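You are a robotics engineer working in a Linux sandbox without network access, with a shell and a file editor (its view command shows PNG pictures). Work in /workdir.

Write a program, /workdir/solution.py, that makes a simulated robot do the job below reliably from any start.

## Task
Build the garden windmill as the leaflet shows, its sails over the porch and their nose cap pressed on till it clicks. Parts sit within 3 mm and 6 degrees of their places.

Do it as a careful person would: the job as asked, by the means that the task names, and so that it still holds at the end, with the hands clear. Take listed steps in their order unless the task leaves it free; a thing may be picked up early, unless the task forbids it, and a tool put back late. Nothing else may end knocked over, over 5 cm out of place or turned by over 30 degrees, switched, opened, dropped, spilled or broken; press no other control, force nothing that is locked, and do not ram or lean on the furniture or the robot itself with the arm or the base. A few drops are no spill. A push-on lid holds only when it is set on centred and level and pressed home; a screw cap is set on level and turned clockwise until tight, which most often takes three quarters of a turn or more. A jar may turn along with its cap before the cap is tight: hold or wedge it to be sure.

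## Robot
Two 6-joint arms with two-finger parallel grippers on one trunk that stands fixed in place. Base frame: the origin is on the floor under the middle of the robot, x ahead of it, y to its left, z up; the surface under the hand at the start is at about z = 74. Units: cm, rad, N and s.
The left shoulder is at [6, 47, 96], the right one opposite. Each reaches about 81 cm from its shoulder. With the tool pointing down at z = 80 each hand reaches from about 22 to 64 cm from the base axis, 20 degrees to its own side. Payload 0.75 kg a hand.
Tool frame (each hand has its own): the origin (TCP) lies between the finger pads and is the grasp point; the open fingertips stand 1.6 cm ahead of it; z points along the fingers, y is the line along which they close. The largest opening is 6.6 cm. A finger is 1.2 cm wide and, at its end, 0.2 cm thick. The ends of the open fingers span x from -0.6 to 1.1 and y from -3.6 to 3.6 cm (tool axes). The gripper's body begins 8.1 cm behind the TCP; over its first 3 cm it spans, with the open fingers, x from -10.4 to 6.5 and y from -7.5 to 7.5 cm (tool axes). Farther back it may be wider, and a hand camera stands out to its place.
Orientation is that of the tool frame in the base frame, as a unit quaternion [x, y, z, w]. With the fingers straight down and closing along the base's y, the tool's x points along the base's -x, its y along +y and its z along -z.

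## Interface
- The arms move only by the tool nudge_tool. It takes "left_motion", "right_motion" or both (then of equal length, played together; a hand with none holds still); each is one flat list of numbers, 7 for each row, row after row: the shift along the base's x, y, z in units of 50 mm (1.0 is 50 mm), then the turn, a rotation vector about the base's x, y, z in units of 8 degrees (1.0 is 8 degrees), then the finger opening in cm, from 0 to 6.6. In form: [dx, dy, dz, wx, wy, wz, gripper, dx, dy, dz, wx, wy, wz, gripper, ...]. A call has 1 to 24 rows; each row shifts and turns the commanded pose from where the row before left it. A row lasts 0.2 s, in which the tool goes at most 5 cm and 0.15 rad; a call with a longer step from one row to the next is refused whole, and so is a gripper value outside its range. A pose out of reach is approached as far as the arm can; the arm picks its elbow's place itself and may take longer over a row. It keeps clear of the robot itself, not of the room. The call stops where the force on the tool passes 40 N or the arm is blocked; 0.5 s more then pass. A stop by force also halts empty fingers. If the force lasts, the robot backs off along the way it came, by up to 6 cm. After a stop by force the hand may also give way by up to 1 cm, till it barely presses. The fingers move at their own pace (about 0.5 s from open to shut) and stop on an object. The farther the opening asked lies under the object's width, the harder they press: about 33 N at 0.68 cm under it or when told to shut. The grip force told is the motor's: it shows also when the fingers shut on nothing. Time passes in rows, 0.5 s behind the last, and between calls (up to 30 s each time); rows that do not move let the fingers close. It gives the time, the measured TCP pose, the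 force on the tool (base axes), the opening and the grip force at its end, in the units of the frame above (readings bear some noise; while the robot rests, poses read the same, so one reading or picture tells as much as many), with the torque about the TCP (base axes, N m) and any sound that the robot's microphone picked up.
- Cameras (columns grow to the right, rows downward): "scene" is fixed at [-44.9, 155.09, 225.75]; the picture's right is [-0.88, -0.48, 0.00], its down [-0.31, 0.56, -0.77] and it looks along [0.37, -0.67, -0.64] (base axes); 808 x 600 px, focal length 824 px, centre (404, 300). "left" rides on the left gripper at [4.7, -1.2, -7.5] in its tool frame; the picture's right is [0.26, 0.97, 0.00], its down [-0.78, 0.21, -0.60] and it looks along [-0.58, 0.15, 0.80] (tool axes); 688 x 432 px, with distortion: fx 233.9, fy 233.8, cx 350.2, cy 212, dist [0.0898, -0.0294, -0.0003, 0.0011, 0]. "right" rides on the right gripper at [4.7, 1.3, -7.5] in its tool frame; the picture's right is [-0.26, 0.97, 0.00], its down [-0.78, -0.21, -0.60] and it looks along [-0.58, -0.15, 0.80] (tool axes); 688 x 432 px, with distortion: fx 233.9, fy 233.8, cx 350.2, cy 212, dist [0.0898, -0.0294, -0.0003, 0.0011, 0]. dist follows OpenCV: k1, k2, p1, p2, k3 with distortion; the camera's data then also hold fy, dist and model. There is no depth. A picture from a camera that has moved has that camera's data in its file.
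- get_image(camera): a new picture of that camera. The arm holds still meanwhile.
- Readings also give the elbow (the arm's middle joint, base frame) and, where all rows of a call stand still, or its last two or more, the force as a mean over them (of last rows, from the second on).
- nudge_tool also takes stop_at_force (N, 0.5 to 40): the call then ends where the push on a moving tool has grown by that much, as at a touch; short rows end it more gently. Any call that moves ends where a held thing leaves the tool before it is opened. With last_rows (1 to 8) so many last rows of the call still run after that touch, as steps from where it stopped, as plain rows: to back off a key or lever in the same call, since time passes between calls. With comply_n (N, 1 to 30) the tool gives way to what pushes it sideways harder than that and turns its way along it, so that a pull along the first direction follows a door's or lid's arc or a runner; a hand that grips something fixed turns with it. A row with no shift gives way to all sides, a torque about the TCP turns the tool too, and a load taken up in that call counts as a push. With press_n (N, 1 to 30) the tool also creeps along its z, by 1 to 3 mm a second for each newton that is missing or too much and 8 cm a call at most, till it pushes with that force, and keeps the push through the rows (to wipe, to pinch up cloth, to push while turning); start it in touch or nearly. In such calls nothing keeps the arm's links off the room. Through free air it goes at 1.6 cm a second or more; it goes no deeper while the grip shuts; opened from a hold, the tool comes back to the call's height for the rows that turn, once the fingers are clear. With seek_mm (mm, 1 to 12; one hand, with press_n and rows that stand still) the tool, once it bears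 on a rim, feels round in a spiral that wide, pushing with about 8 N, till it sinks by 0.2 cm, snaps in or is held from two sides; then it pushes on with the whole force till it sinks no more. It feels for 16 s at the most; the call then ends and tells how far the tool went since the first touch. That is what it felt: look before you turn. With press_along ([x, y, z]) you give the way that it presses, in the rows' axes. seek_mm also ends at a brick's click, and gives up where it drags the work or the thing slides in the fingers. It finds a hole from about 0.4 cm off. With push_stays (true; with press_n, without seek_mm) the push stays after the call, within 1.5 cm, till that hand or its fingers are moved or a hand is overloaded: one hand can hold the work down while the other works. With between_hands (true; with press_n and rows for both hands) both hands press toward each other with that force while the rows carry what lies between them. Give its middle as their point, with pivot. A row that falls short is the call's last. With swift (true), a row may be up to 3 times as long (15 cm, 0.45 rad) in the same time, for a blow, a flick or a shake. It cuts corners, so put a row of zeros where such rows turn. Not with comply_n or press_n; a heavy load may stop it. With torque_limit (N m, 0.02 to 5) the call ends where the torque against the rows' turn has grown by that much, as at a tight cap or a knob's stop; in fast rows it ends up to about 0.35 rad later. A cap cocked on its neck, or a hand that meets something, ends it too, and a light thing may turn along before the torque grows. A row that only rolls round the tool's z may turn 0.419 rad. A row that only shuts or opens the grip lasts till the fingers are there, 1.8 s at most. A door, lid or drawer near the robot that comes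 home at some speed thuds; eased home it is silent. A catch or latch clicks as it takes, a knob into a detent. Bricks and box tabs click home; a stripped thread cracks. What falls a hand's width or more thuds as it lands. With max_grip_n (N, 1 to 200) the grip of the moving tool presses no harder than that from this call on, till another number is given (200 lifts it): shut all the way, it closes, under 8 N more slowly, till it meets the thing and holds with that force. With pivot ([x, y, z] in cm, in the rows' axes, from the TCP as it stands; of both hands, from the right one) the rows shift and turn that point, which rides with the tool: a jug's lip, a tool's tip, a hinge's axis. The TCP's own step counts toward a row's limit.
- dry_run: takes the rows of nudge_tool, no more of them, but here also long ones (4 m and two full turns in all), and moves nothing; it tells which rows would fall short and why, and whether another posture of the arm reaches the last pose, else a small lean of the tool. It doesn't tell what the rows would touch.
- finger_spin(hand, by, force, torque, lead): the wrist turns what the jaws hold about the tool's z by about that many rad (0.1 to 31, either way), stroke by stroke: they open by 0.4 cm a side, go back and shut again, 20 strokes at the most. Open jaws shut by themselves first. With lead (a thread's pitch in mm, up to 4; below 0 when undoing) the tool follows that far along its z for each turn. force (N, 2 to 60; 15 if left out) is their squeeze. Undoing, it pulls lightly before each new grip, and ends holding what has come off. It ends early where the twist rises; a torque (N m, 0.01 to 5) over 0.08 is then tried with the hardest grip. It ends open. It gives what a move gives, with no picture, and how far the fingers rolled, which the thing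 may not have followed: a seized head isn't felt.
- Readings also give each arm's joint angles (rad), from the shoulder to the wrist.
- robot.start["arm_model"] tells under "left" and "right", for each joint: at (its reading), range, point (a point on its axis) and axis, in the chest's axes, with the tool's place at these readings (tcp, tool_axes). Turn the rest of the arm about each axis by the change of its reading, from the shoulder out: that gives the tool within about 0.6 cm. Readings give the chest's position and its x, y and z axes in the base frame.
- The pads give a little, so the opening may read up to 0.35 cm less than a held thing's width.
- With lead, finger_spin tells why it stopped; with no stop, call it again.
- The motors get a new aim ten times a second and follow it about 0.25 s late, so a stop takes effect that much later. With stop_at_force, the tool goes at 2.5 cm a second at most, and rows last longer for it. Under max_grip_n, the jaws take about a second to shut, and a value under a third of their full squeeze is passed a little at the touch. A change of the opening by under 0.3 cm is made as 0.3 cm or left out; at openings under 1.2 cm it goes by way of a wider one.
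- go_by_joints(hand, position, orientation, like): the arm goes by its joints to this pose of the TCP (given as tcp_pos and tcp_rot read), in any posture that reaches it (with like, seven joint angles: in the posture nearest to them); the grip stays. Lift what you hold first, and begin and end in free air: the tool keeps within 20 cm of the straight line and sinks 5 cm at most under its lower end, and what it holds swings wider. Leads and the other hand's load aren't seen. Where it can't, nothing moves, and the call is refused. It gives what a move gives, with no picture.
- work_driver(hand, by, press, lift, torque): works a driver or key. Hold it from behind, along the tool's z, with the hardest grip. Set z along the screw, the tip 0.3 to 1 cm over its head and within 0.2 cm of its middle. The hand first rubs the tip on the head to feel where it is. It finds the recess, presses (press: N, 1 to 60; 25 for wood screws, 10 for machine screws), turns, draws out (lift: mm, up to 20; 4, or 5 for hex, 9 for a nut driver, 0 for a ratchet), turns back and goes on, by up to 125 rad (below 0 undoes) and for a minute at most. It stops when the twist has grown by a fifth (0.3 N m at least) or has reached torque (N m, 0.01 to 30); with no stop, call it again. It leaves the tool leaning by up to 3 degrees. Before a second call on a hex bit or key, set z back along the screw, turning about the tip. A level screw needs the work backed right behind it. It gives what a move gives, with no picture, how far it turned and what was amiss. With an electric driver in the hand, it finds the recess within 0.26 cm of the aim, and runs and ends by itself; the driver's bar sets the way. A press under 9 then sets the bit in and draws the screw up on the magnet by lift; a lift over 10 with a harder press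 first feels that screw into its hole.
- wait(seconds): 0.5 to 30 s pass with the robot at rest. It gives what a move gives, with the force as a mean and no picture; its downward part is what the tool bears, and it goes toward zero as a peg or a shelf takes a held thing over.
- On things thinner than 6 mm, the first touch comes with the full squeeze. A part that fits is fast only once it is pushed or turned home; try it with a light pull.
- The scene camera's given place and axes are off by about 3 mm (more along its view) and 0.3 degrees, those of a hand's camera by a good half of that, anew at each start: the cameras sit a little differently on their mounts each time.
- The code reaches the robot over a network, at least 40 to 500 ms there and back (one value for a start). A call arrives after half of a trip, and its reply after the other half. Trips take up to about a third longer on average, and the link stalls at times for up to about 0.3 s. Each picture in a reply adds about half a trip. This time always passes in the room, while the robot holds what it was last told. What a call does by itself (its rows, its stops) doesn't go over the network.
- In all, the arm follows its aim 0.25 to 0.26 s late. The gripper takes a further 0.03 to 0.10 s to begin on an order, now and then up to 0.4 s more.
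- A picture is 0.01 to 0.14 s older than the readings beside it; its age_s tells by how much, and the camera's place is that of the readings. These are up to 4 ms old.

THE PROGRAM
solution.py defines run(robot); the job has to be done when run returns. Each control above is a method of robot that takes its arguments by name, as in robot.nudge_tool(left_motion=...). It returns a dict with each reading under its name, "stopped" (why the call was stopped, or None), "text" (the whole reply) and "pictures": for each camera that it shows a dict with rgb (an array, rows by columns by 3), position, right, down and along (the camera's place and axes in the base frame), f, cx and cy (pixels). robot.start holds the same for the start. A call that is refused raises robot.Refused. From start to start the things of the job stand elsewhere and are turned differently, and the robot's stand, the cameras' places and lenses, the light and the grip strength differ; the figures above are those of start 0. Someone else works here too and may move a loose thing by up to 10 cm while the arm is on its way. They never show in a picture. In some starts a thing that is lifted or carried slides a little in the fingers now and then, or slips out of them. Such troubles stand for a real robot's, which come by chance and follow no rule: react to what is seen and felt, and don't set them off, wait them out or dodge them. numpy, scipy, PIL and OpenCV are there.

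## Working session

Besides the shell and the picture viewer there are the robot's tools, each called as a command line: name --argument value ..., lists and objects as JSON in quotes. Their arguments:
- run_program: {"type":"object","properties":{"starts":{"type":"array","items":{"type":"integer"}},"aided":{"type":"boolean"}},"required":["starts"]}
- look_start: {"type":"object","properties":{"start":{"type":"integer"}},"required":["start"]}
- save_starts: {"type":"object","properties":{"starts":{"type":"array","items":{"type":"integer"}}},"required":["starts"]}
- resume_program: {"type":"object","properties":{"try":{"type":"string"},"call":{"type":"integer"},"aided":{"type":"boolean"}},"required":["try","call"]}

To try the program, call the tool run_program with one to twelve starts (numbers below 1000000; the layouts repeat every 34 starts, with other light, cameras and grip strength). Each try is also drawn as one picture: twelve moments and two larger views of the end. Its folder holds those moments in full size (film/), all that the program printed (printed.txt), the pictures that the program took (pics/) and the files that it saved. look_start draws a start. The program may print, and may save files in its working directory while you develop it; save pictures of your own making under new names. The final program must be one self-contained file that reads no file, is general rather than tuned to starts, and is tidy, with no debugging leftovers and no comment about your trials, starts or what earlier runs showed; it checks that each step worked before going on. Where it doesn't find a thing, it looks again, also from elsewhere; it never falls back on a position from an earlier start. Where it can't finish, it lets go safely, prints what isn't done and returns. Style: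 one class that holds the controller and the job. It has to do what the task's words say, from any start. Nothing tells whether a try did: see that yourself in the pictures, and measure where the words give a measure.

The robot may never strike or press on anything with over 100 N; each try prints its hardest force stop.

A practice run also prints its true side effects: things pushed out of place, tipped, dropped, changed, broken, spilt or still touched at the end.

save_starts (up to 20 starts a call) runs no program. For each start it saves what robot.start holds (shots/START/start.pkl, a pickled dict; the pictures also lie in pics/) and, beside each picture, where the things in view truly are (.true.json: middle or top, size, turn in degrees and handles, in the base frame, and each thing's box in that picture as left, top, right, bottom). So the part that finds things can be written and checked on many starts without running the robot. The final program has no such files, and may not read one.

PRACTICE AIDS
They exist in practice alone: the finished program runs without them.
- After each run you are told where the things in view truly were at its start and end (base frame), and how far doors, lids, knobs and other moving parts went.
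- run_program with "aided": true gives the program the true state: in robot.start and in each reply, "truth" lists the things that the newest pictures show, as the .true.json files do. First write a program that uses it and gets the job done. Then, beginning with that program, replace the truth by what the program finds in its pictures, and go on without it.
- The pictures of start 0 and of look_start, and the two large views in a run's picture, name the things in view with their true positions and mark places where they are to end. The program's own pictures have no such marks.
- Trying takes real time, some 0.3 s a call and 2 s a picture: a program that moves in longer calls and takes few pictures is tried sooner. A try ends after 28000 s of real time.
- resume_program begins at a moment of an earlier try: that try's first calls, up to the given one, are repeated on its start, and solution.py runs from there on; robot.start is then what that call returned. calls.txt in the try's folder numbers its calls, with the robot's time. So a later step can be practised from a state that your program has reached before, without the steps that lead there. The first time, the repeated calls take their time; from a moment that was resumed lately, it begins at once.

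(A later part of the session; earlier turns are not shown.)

View /workdir/runs/065_start313/film.png

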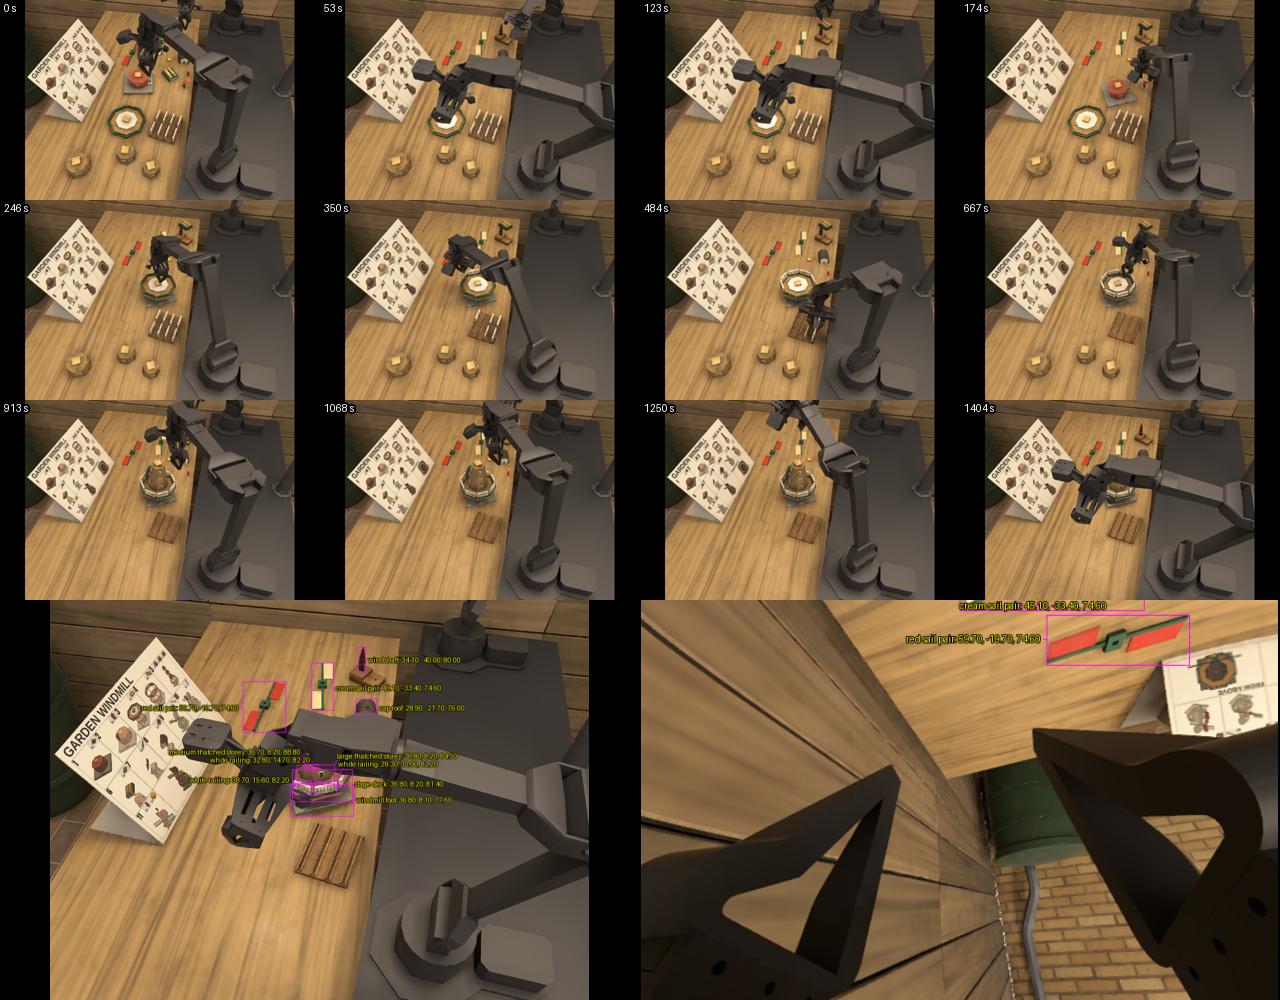

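```bash
cd /workdir; ls src dev; wc -l src/*
```

```text
dev:
at.sh
ba.py
base.py
bend.py
blind.py
debug.py
det.py
dims.py
drops.py
dropstat.py
ed.py
edges.py
ends.py
facing.py
fall.py
fin.py
final.py
fing.py
flip.py
flipplan.py
force2.py
full.py
heldbench.py
heldset.py
heldshow.py
kerr.py
kreg.py
lastframes.py
lean.py
lean2.py
lean3.py
leans.py
lg.sh
lib.py
map.py
missed.py
mk.sh
mock.py
mockall.sh
mont.py
o1.py
offs.py
paint.py
plan0.py
plan1.py
plan2.py
plan3.py
probe_body.py
prod.py
prodstat.py
q2.py
q3.py
q4.py
qual.py
raildrop.py
railfall.py
refit.py
relays.sh
restbench.py
retake.py
rise.py
rough.py
shapes.py
show.py
sites.py
stiff.py
survey.py
tilt.py
tr.sh
tries.py
ups.py
vcore.py
widths.py
x_release.py
zoom.py

src:
a_geom.py
b_models.py
c_arm.py
d_vision.py
e_belief.py
f_motion.py
g_plan.py
h_job.py
   116 src/a_geom.py
   245 src/b_models.py
   174 src/c_arm.py
   451 src/d_vision.py
   535 src/e_belief.py
   119 src/f_motion.py
   299 src/g_plan.py
   642 src/h_job.py
  2581 total
```

```bash
cd /workdir && cat dev/show.py; grep -n -i "left the tool\|thud" runs/065_start313/calls.txt | head; sed -n '700,760p' runs/065_start313/calls.txt | cut -c1-150; ls runs/065_start313/pics | wc -l
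```

```text
import cv2,numpy as np,pickle,sys,glob,os
# show.py run cols scale crop|- calls...   (call with suffix r = raw)
run,cols,sc,crop=sys.argv[1],int(sys.argv[2]),float(sys.argv[3]),sys.argv[4]
box=np.array([0,0,688,432] if crop=='-' else [190,40,510,300] if crop=='c' else list(map(int,crop.split(','))))
ims=[]
for a in sys.argv[5:]:
    if '_' in a: run=a; continue
    f='/workdir/runs/%s/v%04d'%(run.replace('_','_start'),int(a.rstrip('r')))
    im=cv2.resize(cv2.imread(f+'.jpg')[box[1]:box[3],box[0]:box[2]],None,fx=sc,fy=sc,interpolation=cv2.INTER_CUBIC if sc>1 else cv2.INTER_AREA)
    if os.path.exists(f+'.pkl') and a[-1]!='r':
        for n,uv,q in pickle.load(open(f+'.pkl','rb'))['pts']:
            for p in (uv-box[:2]+.5)*sc-.5: cv2.circle(im,tuple(int(round(v*16)) for v in p),10 if sc<1.5 else 14,(255,255,0) if q>.22 else (255,0,255),-1,cv2.LINE_AA,4)
    cv2.putText(im,run[4:]+':'+a,(3,16),0,.6,(0,255,0),2); ims.append(im)
while len(ims)%cols: ims.append(ims[0]*0)
cv2.imwrite('/workdir/tmp/a.png',np.vstack([np.hstack(ims[i:i+cols]) for i in range(0,len(ims),cols)]))
700 961.5 s nudge_tool
701 961.6 s get_image
702 964.9 s nudge_tool
703 965.0 s get_image
704 966.7 s nudge_tool
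705 966.8 s get_image
706 968.5 s nudge_tool
707 968.5 s get_image
708 970.4 s nudge_tool
709 970.5 s get_image
710 972.2 s nudge_tool
711 972.3 s get_image
712 974.8 s nudge_tool
713 974.9 s get_image
714 977.4 s nudge_tool
715 977.5 s get_image
716 979.5 s nudge_tool
717 979.6 s get_image
718 981.5 s nudge_tool
719 981.6 s get_image
720 983.5 s nudge_tool
721 983.6 s get_image
722 985.5 s nudge_tool
723 985.5 s get_image
724 988.3 s nudge_tool
725 992.1 s nudge_tool
726 992.2 s get_image
727 997.9 s nudge_tool
728 1000.1 s nudge_tool
729 1000.2 s get_image
730 1004.5 s nudge_tool
731 1004.6 s get_image
732 1012.4 s nudge_tool
733 1012.5 s get_image
734 1015.7 s nudge_tool
735 1015.9 s get_image
736 1017.5 s nudge_tool
737 1017.6 s get_image
738 1019.3 s nudge_tool
739 1019.5 s get_image
740 1021.1 s nudge_tool
741 1021.2 s get_image
742 1023.1 s nudge_tool
743 1023.2 s get_image
744 1025.7 s nudge_tool
745 1025.8 s get_image
746 1028.5 s nudge_tool
747 1028.6 s get_image
748 1030.5 s nudge_tool
749 1030.6 s get_image
750 1032.5 s nudge_tool
751 1032.6 s get_image
752 1034.5 s nudge_tool
753 1034.6 s get_image
754 1036.5 s nudge_tool
755 1036.6 s get_image
756 1039.5 s nudge_tool
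757 1044.0 s nudge_tool
758 1044.1 s get_image
759 1049.6 s nudge_tool
760 1051.6 s nudge_tool
800
```

```bash
cd /workdir && cat src/b_models.py
```

```text
# ---------------------------------------------------------------- solid models

PAINTS = dict(
    table=(217, 177, 113), green=(96, 130, 93), brick=(235, 140, 100), slab=(188, 180, 152),
    white=(295, 290, 262), pale=(278, 236, 150), thatch=(194, 160, 98), tar=(100, 92, 78),
    red=(250, 95, 70), cream=(255, 243, 197), yellow=(295, 238, 90), rack=(146, 111, 68),
    block=(195, 148, 92), iron=(80, 72, 62), plank=(228, 183, 107), door=(96, 130, 93), hole=(45, 40, 32),
    frame=(252, 248, 214), paper=(330, 330, 310))
SIDE_LIGHT = np.array([0.52, 0.46, 0.39])  # the light on an upright face, as a share of that on a level one
PAD = move(0.4, 0, 1.25)  # where the fingers touch what they hold, in the tool's axes
WIDEST = 6.6
PROD = 0.75  # how far shut fingertips go to push a railing upright
BY_X, BY_Y = (90, 270), (0, 180)
LEANS = (0, 10, -10, 20, -20, 30, -30, 40, -40, 50, -50, 60, -60)
FLAT = (50, -50, 60, -60, 70, -70, 80, -80)
PRONE = move(0, 1.6, 0.25) @ spin(X, np.pi / 2)  # how a railing lies that has fallen over


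def box(x0, x1, y0, y1, z0, z1):
    return np.array([(x, y, z) for x in (x0, x1) for y in (y0, y1) for z in (z0, z1)], float)


def post(width, depth, z0, z1):
    return box(-width / 2, width / 2, -depth / 2, depth / 2, z0, z1)


def stub(width, depth, z0, z1):
    """A post with a bevelled top."""
    return np.vstack([post(width, depth, z0, z1 - 0.22), post(width - 0.3, depth - 0.3, z0, z1)[1::2]])


def lathe(sides, *rings):
    """Corners of a solid with a regular section; each ring is a width across flats and a height."""
    angles = (np.arange(sides) + 0.5) * 2 * np.pi / sides
    scale = 0.5 / np.cos(np.pi / sides)
    return np.array([(w * scale * np.cos(a), w * scale * np.sin(a), z) for w, z in rings for a in angles])


def prism(outline, y0, y1):
    return np.array([(x, y, z) for y in (y0, y1) for x, z in outline], float)


def around(times, shapes):
    return [(apply(spin(Z, k * 2 * np.pi / times), corners), paint)
            for k in range(times) for corners, paint in shapes]


def mirrored(shapes):
    return [(corners * (side, 1, 1), paint) for side in (1, -1) for corners, paint in shapes]


def solid_set(shapes, spacing):
    """Face planes and points along the edges of a union of convex, painted solids; faces in narrow gaps are darker."""
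    planes, middles, points, tangents = [], [], [], []
    for corners, _ in shapes:
        faces = ConvexHull(corners).equations
        faces = faces[np.unique(faces.round(4) + 0.0, axis=0, return_index=True)[1]]
        on_face = (np.abs(corners @ faces[:, :3].T + faces[:, 3]) < 1e-3).astype(int)
        planes.append(faces)
        middles += list(on_face.T @ corners / on_face.sum(0)[:, None])
        for a, b in corners[np.argwhere(np.triu(on_face @ on_face.T, 1) >= 2)]:
            count = max(1, round(length(b - a) / spacing))
            points += [a + (b - a) * (k + 0.5) / count for k in range(count)]
            tangents += [unit(b - a)] * count
    counts = [len(faces) for faces in planes]
    corners = np.vstack([corners for corners, _ in shapes])
    solids = Bag(shapes=shapes, planes=np.vstack(planes), first=np.cumsum([0] + counts[:-1]),
                 owner=np.repeat(np.arange(len(shapes)), counts), corners=corners,
                 low=corners.min(0), high=corners.max(0),
                 paints=np.repeat([PAINTS[paint] for _, paint in shapes], counts, axis=0).astype(float))
    near, far = (distance_to(solids, middles + away * solids.planes[:, :3]) for away in (0.1, 0.45))
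    solids.paints[(near > 0) & (far < 0)] *= 0.45
    outside = distance_to(solids, np.array(points)) > -1e-3
    solids.points, solids.tangents = np.array(points)[outside], np.array(tangents)[outside]
    return solids


def distance_to(solids, points):
    """A lower bound of each point's distance from the solids; below zero inside."""
    heights = points @ solids.planes[:, :3].T + solids.planes[:, 3]
    return np.maximum.reduceat(heights, solids.first, axis=1).min(1)


def model(shapes, key, turns=1, bulk=None, grips=()):
    """A thing: its looks, the paint that gives it away, its symmetry, its bulk and where to hold it."""
    thing = solid_set(shapes, 0.16)
    thing.key, thing.turns, thing.grips, thing.templates = key, turns, grips, {}
    thing.likes = spin(Z, np.arange(turns) * 2 * np.pi / turns)
    thing.bulk = solid_set([(corners, key) for corners in bulk] if bulk else shapes, 1.2)
    thing.radius, thing.middle = length(thing.corners[:, :2]).max(), (thing.low + thing.high) / 2
    thing.weight = 0.006 * sum(ConvexHull(corners).volume for corners, _ in shapes)
    return thing


def grip(across, width, depth, tilts, at=(0, 0), spare=1.4, cost=0.0):
    """Jaws closing at these headings, fingertips down to this height, the tool leaning by these angles."""
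    grips = []
    for heading in np.multiply(across, DEG):
        for tilt in np.multiply(tilts, DEG):
            pads = upright(*at, depth + 0.3 * np.cos(tilt) + 0.5 * abs(np.sin(tilt)), heading) @ spin(Y, np.pi + tilt)
            grips.append(Bag(pose=pads @ inv(PAD), width=width, skew=0, opening=min(width + spare, WIDEST),
                             cost=cost + (abs(tilt) - abs(tilts[0]) * DEG) ** 2))
    return grips


def cocking(grip, opening):
    """By how much a part must be turned between the jaws to keep them this far open."""
    angles = np.linspace(0, 0.7, 15)
    return np.interp(opening + 0.05, grip.width / np.cos(angles) + np.tan(angles), angles)


def pegged(shapes, height, key, turns, bulk):
    """A part with a square peg on top, by which it is held."""
    peg = stub(3, 3, height, height + 1.41)
    return model(shapes + [(peg, "pale")], key, turns, bulk + [peg], grip(BY_X + BY_Y, 3.0, height + 0.25, LEANS))


def foot_model():
    slab, body = stub(15, 15, 0, 1.42), lathe(8, (9.6, 1.42), (9.6, 5.79))
    frame = mirrored([(box(1.37, 1.69, -6.75, -4.7, 1.42, 1.91), "frame")])
    frame.append((box(-1.69, 1.69, -7.09, -6.75, 1.42, 1.91), "frame"))
    windows = around(4, [(box(-0.7, 0.7, -4.91, -4.7, 2.93, 4.6), "slab")])[1:]
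    return pegged([(slab, "slab"), (body, "brick")] + frame + windows, 5.79, "brick", 1,
                  [slab, body, box(-1.69, 1.69, -7.09, -4.7, 1.42, 1.91)])


def porch_model():
    return model([(post(2.6, 1.8, 0, 3.19), "white"), (prism([(-1.3, 3.19), (1.3, 3.19), (0, 3.92)], -0.9, 0.9), "red"),
                  (box(-0.79, 0.79, -0.95, -0.8, 0.6, 2.91), "door")], "red",
                 grips=grip(BY_X, 2.6, 2.0, LEANS) + grip(BY_Y, 1.85, 2.0, LEANS))


def deck_model():
    slant = np.tan(np.pi / 8)
    walls = [[(side * r * slant, -r, 0) for side in (1, -1) for r in radii] for radii in ((7.08, 7.41), (7.99, 8.3))]
    end = np.array([(2.74, -7.41, 0), (2.74, -7.99, 0)])
    walls.append(np.vstack([end, apply(spin(Z, np.pi / 4), end * (-1, 1, 1)), [(7.99 * slant, -7.99, 0)]]))
    rim = around(8, [(np.vstack([wall + 0.8 * UP, wall + 1.57 * UP]), "green") for wall in walls])
    plinth = lathe(8, (9.2, 0.8), (9.2, 1.8))
    return pegged([(lathe(8, (16.6, 0), (16.6, 0.8)), "plank"), (plinth, "white")] + rim, 1.8, "white", 4,
                  [lathe(8, (16.6, 0), (16.6, 1.57)), plinth])


def railing_model():
    balusters = [(post(0.42, 0.37, 1.1, 2.62) + (0.82 * k, 0, 0), "white") for k in range(-3, 4)]
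    grips = grip(BY_Y, 0.5, 2.1, LEANS[:9]) + grip(BY_X, 5.4, 2.6, LEANS[:9], spare=0.8, cost=12)
    grips += grip(BY_Y, 0.5, 2.4, FLAT, cost=20) + grip(BY_X, 5.4, 2.4, FLAT, spare=0.8, cost=21.5)
    lying = grip(BY_X, 5.4, 0.17, LEANS[:9], (0, -1.1), 1.2, 24) + grip(BY_Y, 3.2, 0.17, LEANS, cost=24)
    grips += [changed(some, pose=spin(Z, turn) @ inv(PRONE) @ some.pose) for some in lying for turn in (0, np.pi)]
    return model([(stub(5.4, 0.5, -1.1, 0) * (1, 1, -1), "white"), (post(5.4, 0.48, 2.62, 3.2), "white")] + balusters,
                 "white", 2, [post(5.4, 0.5, 0, 3.2)], grips)


def storey_model(width, height, window):
    body = lathe(8, (width, 0), (width - 1.2, height - 0.01))
    windows = around(4, [(box(-window / 2, window / 2, 0.25 - width / 2, -2, 1.35, 1.35 + 1.19 * window), "slab")])
    return pegged([(body, "thatch")] + windows, height - 0.01, "pale", 4, [body])


def floor_model():
    base = post(5.8, 7.8, 0, 1.8)
    cheeks = [box(0.5, 1.85, -2.06, 2.94, 1.8, 2.6), box(1.12, 1.85, -2.94, -2.06, 1.8, 2.6),
              box(0.5, 1.85, -3.4, -2.94, 1.8, 2.6)]
    return model([(base, "green"), (box(-1.85, 1.85, 2.94, 3.4, 1.8, 2.6), "pale"),
                  (box(-2.4, 2.4, -3.95, -3.8, 0.33, 1.47), "white")] + mirrored([(cheek, "pale") for cheek in cheeks]),
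                 "green", 1, [base, post(3.7, 6.8, 1.8, 2.6)], grip(BY_X, 3.7, 1.98, LEANS))


def shaft_model():
    pieces = [post(0.8, 1.6, 0, 7.6), post(2, 1.6, 5.0, 5.7), stub(0.8, 1.2, 7.6, 8.8), stub(0.6, 0.9, 8.8, 10.0),
              lathe(12, (0.47, 10.0), (0.47, 10.7), (0.25, 10.88))]
    return model([(piece, "iron") for piece in pieces], "iron", 2,
                 grips=grip(BY_X, 0.8, 6.6, (50, -50, 60, -60, 70, -70) + LEANS[:9]))


def roof_model():
    def arch(radius):
        return [(radius * np.cos(a), 1.2 + radius * np.sin(a)) for a in np.linspace(0, np.pi, 13)]

    body = prism([(-2.91, 0), (2.91, 0)] + arch(2.91), -3.9, 3.9)
    gable = [(prism(arch(2.48), -3.92, -3.8), "white")] + mirrored([(box(0.5, 1.95, -3.92, -3.8, 0, 1.2), "white")])
    holes = [(box(-0.5, 0.5, -3.93, -3.8, 0, 1.68), "hole"),
             (prism([(-0.35, 3), (0.35, 3), (-0.35, 4.08), (0.35, 4.08), (0, 4.12)], -0.45, 0.25), "hole")]
    return model([(body, "tar")] + gable + holes, "tar", 1, [body], grip(BY_X, 5.8, 0.5, LEANS))


def sails_model(cloth, hole_x, hole_y):
    arm = [(box(hole_x / 2, 1.4, -1.4, 1.4, 0, 1.2), "green"),
           (box(-hole_x / 2, hole_x / 2, hole_y / 2, 1.4, 0, 1.2), "green"),
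           (box(1.4, 11.6, -0.33, 0.33, 0, 0.6), "green"), (box(3.2, 11.54, -3.39, -0.33, 0.25, 0.4), cloth)]
    arm += [(box(x - 0.105, x + 0.105, -3.35, -0.33, 0, 0.25), "white") for x in np.linspace(3.36, 11.4, 4)]
    blade = box(3.2, 11.55, -3.4, -0.33, 0, 0.39)
    bulk = [post(2.8, 2.8, 0, 1.2), post(23.2, 0.66, 0, 0.6), blade, blade * (-1, -1, 1)]
    from_behind = grip(BY_X, 2.8, 0.2, (125, -137), at=(0, 1.15), spare=0.9, cost=3)
    from_behind += grip(BY_Y, 2.8, 0.55, (180, 165, -165, 150, -150))
    return model(around(2, arm), cloth, 2, bulk,
                 grip(BY_Y, 2.8, 0.25, LEANS) + grip(BY_X, 2.8, 0.72, LEANS, cost=0.4) + from_behind)


def finial_model():
    ball = lathe(12, *[(1.19 * np.cos(a), 3.21 + 0.59 * np.sin(a)) for a in np.arange(-75, 80, 30) * DEG])
    pieces = [lathe(12, (0.3, 0), (0.56, 0.18), (0.56, 1.1)), lathe(12, (1.37, 1.1), (1.37, 2.4), (0.95, 2.6)), ball]
    return model([(piece, "red") for piece in pieces], "red", 24,
                 [lathe(8, (0.56, 0), (0.56, 1.1)), lathe(8, (1.4, 1.1), (1.4, 2.4), (1.1, 3.8))],
                 grip(range(0, 360, 15), 1.4, 1.45, LEANS + (75, -75, 90, -90)))


def nose_model():
    return model([(lathe(20, (1.99, 0), (1.99, 1.33), (1.2, 1.64), (0.3, 1.72)), "yellow")], "yellow", 24,
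                 [lathe(8, (2, 0), (2, 1.7))], grip(range(0, 360, 15), 2.0, 0.3, LEANS[:11]))


SAILS = ["cream", "red"]
RAILINGS = [f"railing {k + 1}" for k in range(8)]
RACK_PLACES = [move(x, 3.4 * row - 5.1, 1.0) for row in range(4) for x in (-3.5, 3.5)]
RACK = [(post(14, 12.4, 0, 1.0), "rack")] + [(box(-6.75, 6.75, y + 0.31 * side, y + 0.67 * side, 1.0, 1.7), "rack")
                                             for y in (-5.1, -1.7, 1.7, 5.1) for side in (1, -1)]
BLOCK = [(post(6, 5, 0, 3.2), "block"), (box(-3, 3, -7.5, -2.5, 0, 2), "block"),
         (box(-0.35, 0.35, -5.85, -5.15, 1.9, 2.01), "hole")]
BOARD = apply(spin(X, -29 * DEG), post(42, 0.02, 0, 30.2))
MODELS = dict(
    foot=foot_model(), porch=porch_model(), deck=deck_model(), **dict.fromkeys(RAILINGS, railing_model()),
    large=storey_model(9.2, 4.4, 1.35), medium=storey_model(8.0, 4.2, 1.17),
    small=storey_model(6.8, 4.0, 1.0), floor=floor_model(), shaft=shaft_model(), roof=roof_model(),
    cream=sails_model("cream", 0.85, 1.27), red=sails_model("red", 0.96, 0.66),
    finial=finial_model(), nose=nose_model(), rack=model(RACK, "rack", 2, [post(14, 12.4, 0, 1.7)]),
    block=model(BLOCK, "block"),
    leaflet=model([(BOARD, "paper")], "paper", 1, [np.vstack([BOARD, BOARD * (1, 1, 0)])]))
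# The cap is the roof as it is held behind the finial, to steady the mill.
MODELS["cap"] = Bag(bulk=MODELS["roof"].bulk, grips=grip(BY_X, 5.8, 0.3, LEANS, at=(0, 1.5)))
TOPPLED = dict.fromkeys(SAILS, [move(z=1.2) @ spin(X, np.pi)]) | dict.fromkeys(RAILINGS, [PRONE])
TOPPLED["finial"] = [move(-1.9, 0, 0.685) @ spin(Y, np.pi / 2)]
ON_EDGE = move(0, -1, 3.3) @ spin(X, 66 * DEG)  # sails that are let go like this sink on their back


def laden(name, seats):
    """One model for a thing and the parts that sit on it in these seats."""
    poses, shapes = {name: np.eye(4)}, list(MODELS[name].shapes)
    for other, seat in seats.items():
        poses[other], thing = poses[seat.on] @ seat.pose, MODELS[other]
        solids = thing.bulk if other in RAILINGS else thing
        shapes += [(apply(poses[other], corners), paint) for corners, paint in solids.shapes]
    return model(shapes, thing.key) if seats else MODELS[name]
```

```bash
cd /workdir && sed -n 1,330p src/e_belief.py
```

```text
# ---------------------------------------------------------------- the job

def seat_on(base, pose, rim, lead=np.eye(4), aside=(0, 0), yields=False, hinge=None, drop=0, enough=0.25,
            play=(0.03, 0.03, 0.015, 0.002, 0.002, 0.016)):
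    """A part's place on another.

    The part comes in against the z of `lead`, which are axes on it, from a start that may lie aside, and may first
    touch `rim` short of its place. A base that yields gives way to a light push, maybe by tipping about the x of
    `hinge`. The part goes the last `drop` by its own weight, and counts as in from `enough` on. `play` is how loosely
    it sits.
    """
    return Bag(on=base, pose=pose, rim=rim, lead=lead, start=np.r_[aside, rim + 2], yields=yields, hinge=hinge,
               short=drop + 0.1 * yields, enough=enough, play=play)


def spot_at(pose):
    return seat_on(None, pose, 0.1, level_axes(pose), enough=0.45, play=(0.3, 0.3, 0.02, 0.002, 0.002, 0.05))


STOREYS = ["large", "medium", "small"]
FIXTURES = ["rack", "block", "leaflet"]
FITTINGS = ["finial"] + RAILINGS
SHELTERED = ["porch", "shaft"]  # shut in by the parts that follow them
STEPS = ["porch", "deck"] + RAILINGS + STOREYS + ["floor", "shaft", "roof", "cream", "red", "nose", "finial"]
SEATS = dict(
    porch=seat_on("foot", move(0, -5.775, 1.42), 0.5, aside=(0, -1.8), play=(0.05, 0.05, 0.015, 0.002, 0.002, 0.025)),
    deck=seat_on("foot", move(z=5.8), 1.4), large=seat_on("deck", move(z=1.8), 1.4),
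    medium=seat_on("large", move(z=4.4), 1.4), small=seat_on("medium", move(z=4.2), 1.4),
    floor=seat_on("small", move(z=4.0), 1.4),
    shaft=seat_on("floor", move(0, 2.85, 2.6) @ spin(X, np.pi / 2), 0.8, move(0, -0.8, 3.5) @ spin(X, -np.pi / 2),
                  play=(0.05, 0.05, 0.02, 0.006, 0.01, 0.015)),
    roof=seat_on("floor", move(z=1.8), 1.6, play=(0.06, 0.06, 0.02, 0.003, 0.003, 0.012)),
    cream=seat_on("shaft", move(z=7.6), 3.3, yields=True, play=(0.03, 0.03, 0.08, 0.03, 0.03, 0.03)),
    red=seat_on("shaft", upright(0, 0, 8.8, np.pi / 2), 2.1, yields=True, play=(0.03, 0.03, 0.08, 0.03, 0.03, 0.04)),
    finial=seat_on("roof", move(0, -0.1, 3.0), 1.1, drop=0.3, enough=0.55, play=(0.05, 0.05, 0.03, 0.03, 0.03, 0.03)),
    nose=seat_on("shaft", move(z=10.0), 0.9, yields=True, enough=0.45, play=(0.03, 0.03, 0.05, 0.02, 0.02, 0.02)),
    **{name: seat_on("deck", turn @ move(0, -7.7, 0.8), 0.77, yields=True, hinge=turn @ move(y=-4.8), enough=0.3,
                     play=(0.025, 0.025, 0.015, 0.02, 0.002, 0.008))
       for name, turn in zip(RAILINGS, spin(Z, np.arange(8) * np.pi / 4))})
HOLDERS = dict(
    shaft=seat_on("block", move(z=0.6), 2.6, play=(0.05, 0.05, 0.02, 0.025, 0.025, 0.03)),
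    **{name: seat_on("rack", place, 0.7, play=(0.05, 0.03, 0.02, 0.01, 0.005, 0.01))
       for name, place in zip(RAILINGS, RACK_PLACES)})
MODELS["rail"] = Bag(bulk=MODELS[RAILINGS[0]].bulk, grips=prods(3.2, 0.25))  # a railing as it is pushed upright
# Parts that look nearly the same turned so many ways.
LOOKALIKES = dict(foot=4, deck=2, porch=2, floor=2, roof=2, large=2, medium=2, small=2)
SEARCH_ORDER = ["red", "leaflet", "deck", "rack", "cream", "floor", *STOREYS, "roof", "block",
                "porch", "finial", "nose"]
# Where the left hand overlooks the table: x, y, heading and pitch. The right hand mirrors it.
OUTLOOKS = ((30, 13, -15, -5), (40, 13, -15, 4), (50, 14, -18, 17),
            (52, 38, -15, 15), (42, 42, -15, 3), (30, 42, -15, -5))
YARD = solid_set([(lathe(12, (21, 0), (21, 9)), "slab")], 50)  # the room that is kept free round the foot
SHED_WALL = solid_set([(box(-99, 99, -99, -TABLE_HALF[Y] - 4, 0, 99), "rack")], 99)

SCRAPE = np.array([1, 1, 8])  # how far the foot's sole slides for each unit of its x, y and yaw
DRAG = 8.0  # the push that slides the foot, in N
STAND_OFF = 3.5  # how far from a part the jaws come straight toward it
LIFT = 3.5
PATIENCE = 12  # failures at one step before the job is given up
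FOUND, CLEAR = 0.25, 0.29  # the share of its edges by which a part counts as seen, and as seen clearly
SURE = 0.47  # the merit of a find that needs no second look
DETOUR = 2.0  # the cost of setting a part down on its way
HANDY = 12.0  # ways that cost more than this are a last resort

# Spreads of a pose: along x, y and z, then about them.
SLIP = (0.3, 0.03, 0.3, 0.03, 0.15, 0.02)  # of a part that has slid in the fingers
NUDGE = (0.5, 0.5, 0.02, 0.002, 0.002, 0.12)  # of one that has been pushed over the table
TIP = (0.03, 0.05, 0.03, 0.1, 0.015, 0.005)  # of one that has tipped about an edge
JOLT = (0.4, 0.4, 0.3, 0.08, 0.08, 0.1)  # of one that has moved in any way
GLIMPSE = (6, 6, 0.02, 0.002, 0.002, 0.2)  # of one that has been seen before the arms are known
ARM_DOUBTS = dict(base=(0.35, 0.35, 0.35, 0.007, 0.007, 0.007), offsets=(0.015, 0.015, 0.015, 0.045, 0.04, 0.045),
                  mount=(0.17, 0.17, 0.35, 0.003, 0.003, 0.003), sway=(0.025, 0.025, 0.025, 0.002, 0.002, 0.002))


class Windmill:
    """The controller and the job.

    `parts` and `arms` hold what is believed. Each has slots of six errors in the covariance `doubt`. Things in `unsure`
    are looked for again, and those in `shaken` are looked over, before the work goes on.
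    """

    def __init__(self, robot):
        self.robot = robot
        self.random = np.random.default_rng(0)
        self.parts, self.arms, self.reversible, self.table = {}, {}, {}, None
        self.unsure, self.shaken, self.failures, self.reviewed = [], [], [], None
        self.sited = self.snapped = self.trued = False
        names = [(hand, kind) for hand in HANDS for kind in ARM_DOUBTS] + ["foot"] + STEPS + FIXTURES
        self.slots = {name: slice(6 * k, 6 * k + 6) for k, name in enumerate(names)}
        self.doubt = np.zeros((6 * len(names), 6 * len(names)))
        for hand in HANDS:
            joints = np.delete(robot.start["arm_model"][hand]["at"], 2) * JOINT_SIGNS[hand]
            mount = inv(SHOULDERS[hand] @ joint_frames(joints)[-1]) @ camera_pose(robot.start["pictures"][hand])
            self.arms[hand] = Bag(base=SHOULDERS[hand], offsets=np.zeros(6), mount=mount, sway=np.eye(4),
                                  told_mount=mount, joints=joints, aim=joints, in_step=False, parked=False,
                                  opening=WIDEST, width=WIDEST, gauge=0, load=None, grip=None, origin=None, tries=0,
                                  push=np.zeros(6))
        self.doubt_arms()

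    # ------------------------------------------------------------ what is believed to be where

    def doubt_arms(self):
        """Takes the arms to be known no better than their readings tell."""
        for hand in HANDS:
            for kind, spread in ARM_DOUBTS.items():
                self.tie((hand, kind), np.diag(np.square(spread)))

    def mistrust_arms(self):
        """Allows that what has been learnt about the arms is wrong, so that the next pictures can set it right."""
        for hand in HANDS:
            for kind, share in dict(base=0.6, offsets=0.15, mount=1).items():
                slot = self.slots[hand, kind]
                self.doubt[slot, slot] += np.diag(np.square(ARM_DOUBTS[kind])) * share ** 2

    def tie(self, name, noise, source=None):
        """Makes the error of a state that of `source`, a linear map of all errors, plus noise."""
        slot = self.slots[name]
        source = np.zeros((6, len(self.doubt))) if source is None else source
        shared = source @ self.doubt
        self.doubt[slot], self.doubt[:, slot] = shared, shared.T
        self.doubt[slot, slot] = shared @ source.T + noise

    def loosen(self, name, spread, axes=np.eye(4)):
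        """Allows that a part, with what rests on it, has moved by about this much, in axes given from its own."""
        root = np.zeros((len(self.doubt), 6))
        for other in self.pile(name):
            root[self.slots[other]] = adjoint(inv(self.pose_of(other)) @ self.pose_of(name) @ axes) * spread
        self.doubt += root @ root.T

    def pile(self, name):
        """A part and all that rests on it."""
        return [name] + [top for other, part in self.parts.items() if part.on == name for top in self.pile(other)]

    def pass_to(self, name, hand):
        """Takes a part to ride with this hand from now on, or with none."""
        part, pose, motion = self.parts[name], self.pose_of(name), self.part_motion(name)
        self.arms[hand or part.hand].load = hand and name
        if hand:
            pose, motion = inv(self.camera(hand)) @ pose, motion - self.hand_motion(hand, pose)
            part.on = part.seat = None
        part.pose, part.hand = pose, hand
        self.tie(name, 0, motion)

    def enter(self, name, pose, spread, on=None, axes=np.eye(4)):
        """Takes a part to be at this pose, resting on another part or else on the table."""
        source = adjoint(inv(pose) @ self.pose_of(on)) @ self.part_motion(on) if on else None
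        self.parts[name] = Bag(model=MODELS[name], pose=pose, hand=None, on=on, seat=None, misses=0)
        self.tie(name, 0, source)
        self.loosen(name, spread, axes)

    def set_down(self, name, pose, spread):
        """Takes a part to rest at about this pose, on the table or on or against a pair of sails that lies there."""
        corners = apply(pose, MODELS[name].corners)
        sole = corners[corners[:, Z] < corners[:, Z].min() + 0.05]
        on, level, heights = None, 0, np.array([0.39, 0.6, 1.2])
        for sails in self.parts.keys() & SAILS if name in ("finial", "nose") else ():
            probes = np.r_[sole.mean(0)[:2], TABLE - 0.1] + np.outer(heights, UP)
            away = distance_to(MODELS[sails].bulk, apply(inv(self.pose_of(sails)), probes))
            if away.min() < 1.5:
                on, level = sails, max(level, *heights * (away < 0.05))
        self.enter(name, shifted(pose, (TABLE + level - sole[:, Z].min()) * UP),
                   (spread, spread, 0.2 if on else 0.02, 0.002, 0.002, 0.08), axes=inv(pose) @ move(*sole.mean(0)))
        self.parts[name].on = on

    def chain(self, name):
        """A part and those that bear it, as far as they sit in seats."""
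        return [name] + (self.chain(self.parts[name].on) if self.parts[name].seat else [])

    def seat(self, name, seat):
        """Takes a part to sit in a seat, as loosely as that lets it."""
        self.enter(name, self.seat_pose(seat), seat.play, seat.on, seat.lead)
        self.parts[name].seat = seat

    def mounted(self, name):
        return name in self.parts and self.parts[name].seat is SEATS.get(name, False)

    def aloft(self, name):
        """Whether a part is believed to be higher than it lies while it waits."""
        highest = 1.3 if name in ("finial", "nose", *HOLDERS) else 0.3
        return name in SEATS and self.pose_of(name)[Z, 3] > TABLE + highest

    def settle(self):
        """Takes the parts of the mill to have sunk back into their seats after a touch, each within its play."""
        seats = {name: self.parts[name].seat for name in self.pile("foot") if self.parts[name].seat}
        offs = [self.off_seat(name, seat) * (1, 1, 0, 0, 0, 1) for name, seat in seats.items()]
        for (name, seat), off in zip(seats.items(), offs):
            self.seat(name, seat)
            kept = np.clip(off / seat.play, -1.5, 1.5) * seat.play
            self.parts[name].pose = self.entry(seat) @ twist(kept) @ inv(seat.lead)

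    def allow_lean(self, seat):
        """Allows that the parts under a seat have given way a little to a push."""
        for base in self.chain(seat.on):
            tilt = 0.01 if self.parts[base].seat else 0
            self.loosen(base, (0.02, 0.02, 0.04, tilt, tilt, 0.007))

    def seat_pose(self, seat):
        return self.pose_of(seat.on) @ seat.pose if seat.on else seat.pose

    def entry(self, seat):
        """Axes at the end of a part's way into a seat; z points back along that way."""
        return self.seat_pose(seat) @ seat.lead

    def off_seat(self, name, seat):
        """The twist by which a part lies off a seat, in the axes of its entry."""
        return untwist(inv(self.entry(seat)) @ self.pose_of(name) @ seat.lead)

    def entered(self, name, seat):
        """Whether a part is at least part of the way into a seat."""
        off = self.off_seat(name, seat)
        return length(off[:2]) < 0.5 and length(off[3:]) < 0.2 and -0.5 < off[Z] < seat.rim + 0.4

    def upset_of(self, name):
        """The part at the bottom of those that bear this one, and how it may have been disturbed."""
        base = self.chain(name)[-1]
        return {base: (JOLT if self.parts[base].on else NUDGE, level_axes(self.pose_of(base)))}

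    def set_joints(self, hand, joints):
        """Notes a new posture; the part of the arm's error that depends on posture fades with the change."""
        arm, slot = self.arms[hand], self.slots[hand, "sway"]
        kept = np.exp(-length(joints - arm.joints) / 0.6)
        arm.joints, arm.sway = joints, twist(kept * untwist(arm.sway))
        self.tie((hand, "sway"), (1 - kept ** 2) * np.diag(np.square(ARM_DOUBTS["sway"])),
                 kept * np.eye(len(self.doubt))[slot])

    def tool(self, hand, joints=None):
        arm = self.arms[hand]
        return arm.base @ joint_frames((arm.joints if joints is None else joints) + arm.offsets)[-1] @ arm.sway

    def camera(self, hand, joints=None):
        return self.tool(hand, joints) @ self.arms[hand].mount

    def joints_for(self, hand, tool):
        arm = self.arms[hand]
        return solve_joints(inv(arm.base) @ tool @ inv(arm.sway)) - arm.offsets

    def pose_of(self, name):
        """A part's pose in the base frame; that of a held part is kept from the hand's camera."""
        part = self.parts[name]
        return self.camera(part.hand) @ part.pose if part.hand else part.pose

    def hand_motion(self, hand, pose):
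        """How all errors move a pose that rides with the hand's camera, in that pose's axes."""
        arm, motion, into = self.arms[hand], np.zeros((6, len(self.doubt))), inv(pose)
        for kind, axes in (("base", arm.base), ("sway", self.tool(hand)), ("mount", self.camera(hand))):
            motion[:, self.slots[hand, kind]] = adjoint(into @ axes)
        motion[:, self.slots[hand, "offsets"]] = joint_motion(arm.joints + arm.offsets, inv(arm.base) @ pose)
        return motion

    def part_motion(self, name):
        """How all errors move a part, in its own axes."""
        hand = self.parts[name].hand
        motion = self.hand_motion(hand, self.pose_of(name)) if hand else np.zeros((6, len(self.doubt)))
        motion[:, self.slots[name]] = np.eye(6)
        return motion

    def correct(self, motion, information, pull):
        """The Kalman update for evidence about the twist that `motion` maps the errors to."""
        shared = self.doubt @ motion.T
        gain = shared @ inv(np.eye(len(motion)) + information @ motion @ shared)
        self.doubt -= gain @ information @ shared.T
        self.doubt = (self.doubt + self.doubt.T) / 2
        steps = (gain @ pull).reshape(-1, 6)
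        for name, step, change in zip(self.slots, steps, twist(steps)):
            if name in self.parts:
                self.parts[name].pose = self.parts[name].pose @ change
            elif isinstance(name, tuple):
                arm, kind = vars(self.arms[name[0]]), name[1]
                arm[kind] = arm[kind] + step if kind == "offsets" else arm[kind] @ change

    # ------------------------------------------------------------ seeing

    def snap(self, hand):
        """A new picture from a hand's camera, with the fingers masked."""
        arm = self.arms[hand]
        view = develop(self.robot.get_image(camera=hand)["pictures"][hand])
        self.set_joints(hand, solve_joints(inv(SHOULDERS[hand]) @ view.pose @ inv(arm.told_mount)))
        view.hand, view.joints, view.pose, view.whole = hand, arm.joints, self.camera(hand), view.free.copy()
        view.jaws, arm.view = self.jaws(view.pose), view
        for corners in (FINGER, KNUCKLE):
            for jaw in np.split(jaw_points(corners, arm.width), 2):
                blank_out(view, view.free, apply(inv(arm.mount), jaw), 5)
        return view

    def jaws(self, camera):
        """All four fingers as bodies, in a camera's axes."""
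        return [(JAW, inv(camera) @ self.tool(hand) @ np.diag([1, side, 1, 1]) @ move(y=arm.width / 2))
                for hand, arm in self.arms.items() for side in (1, -1)]

    def recall(self, view):
        """Puts the belief about an arm into the posture in which it took this picture."""
        self.set_joints(view.hand, view.joints)
        view.pose = self.camera(view.hand)

    def scene(self, view, thing, pose, but=None):
        """A thing at this pose and, behind it in the list, the parts that may overlap it in the picture."""
        into = inv(view.pose)
        bodies = [(thing, into @ pose)]
        bodies += [(part.model, into @ self.pose_of(name)) for name, part in self.parts.items() if name != but]
        bodies += view.jaws
        boxes = [project(view, apply(at, solids.corners)) for solids, at in bodies]
        return [body for body, corners in zip(bodies, boxes)
                if (corners.min(0) <= boxes[0].max(0)).all() and (corners.max(0) >= boxes[0].min(0)).all()]

    def scene_of(self, view, name):
        return self.scene(view, MODELS[name], self.pose_of(name), name)

    def observe(self, view, name, guess=None, upset=None):
        """Fits a part to a picture and, if it is found there, learns from it. Gives the fit or None.

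        An upset is a spread and axes by which the part may have moved; it counts if the picture clearly says so.
        """
        view.pose, pose = self.camera(view.hand), self.pose_of(name)
        if self.parts[name].hand == view.hand:
            view = changed(view, free=view.whole)
        motion = self.part_motion(name) - self.hand_motion(view.hand, pose)
        noise = self.fit_noise(view, self.parts[name].model, pose)
        spread, bodies = motion @ self.doubt @ motion.T + noise, self.scene_of(view, name)
        if guess is None:
            fit = fit_body(view, bodies, spread, self.random)
        else:
            fit = fit_body(view, [(self.parts[name].model, guess)], 100 * noise, self.random)
            fit.pull += fit.information @ untwist(inv(pose) @ view.pose @ guess)
        moved, least = 0, 1.3 * support(fit) + 0.7 if fit else 0
        for scale in (0.3, 1, 1) if upset else ():
            root = adjoint(upset[1]) * upset[0] * scale
            other = fit_body(view, bodies, spread + root @ root.T, self.random)
            if other and other.quality > CLEAR and support(other) > least:
                fit, moved, least = other, scale, 1.1 * support(other)
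        part = self.parts[name]
```

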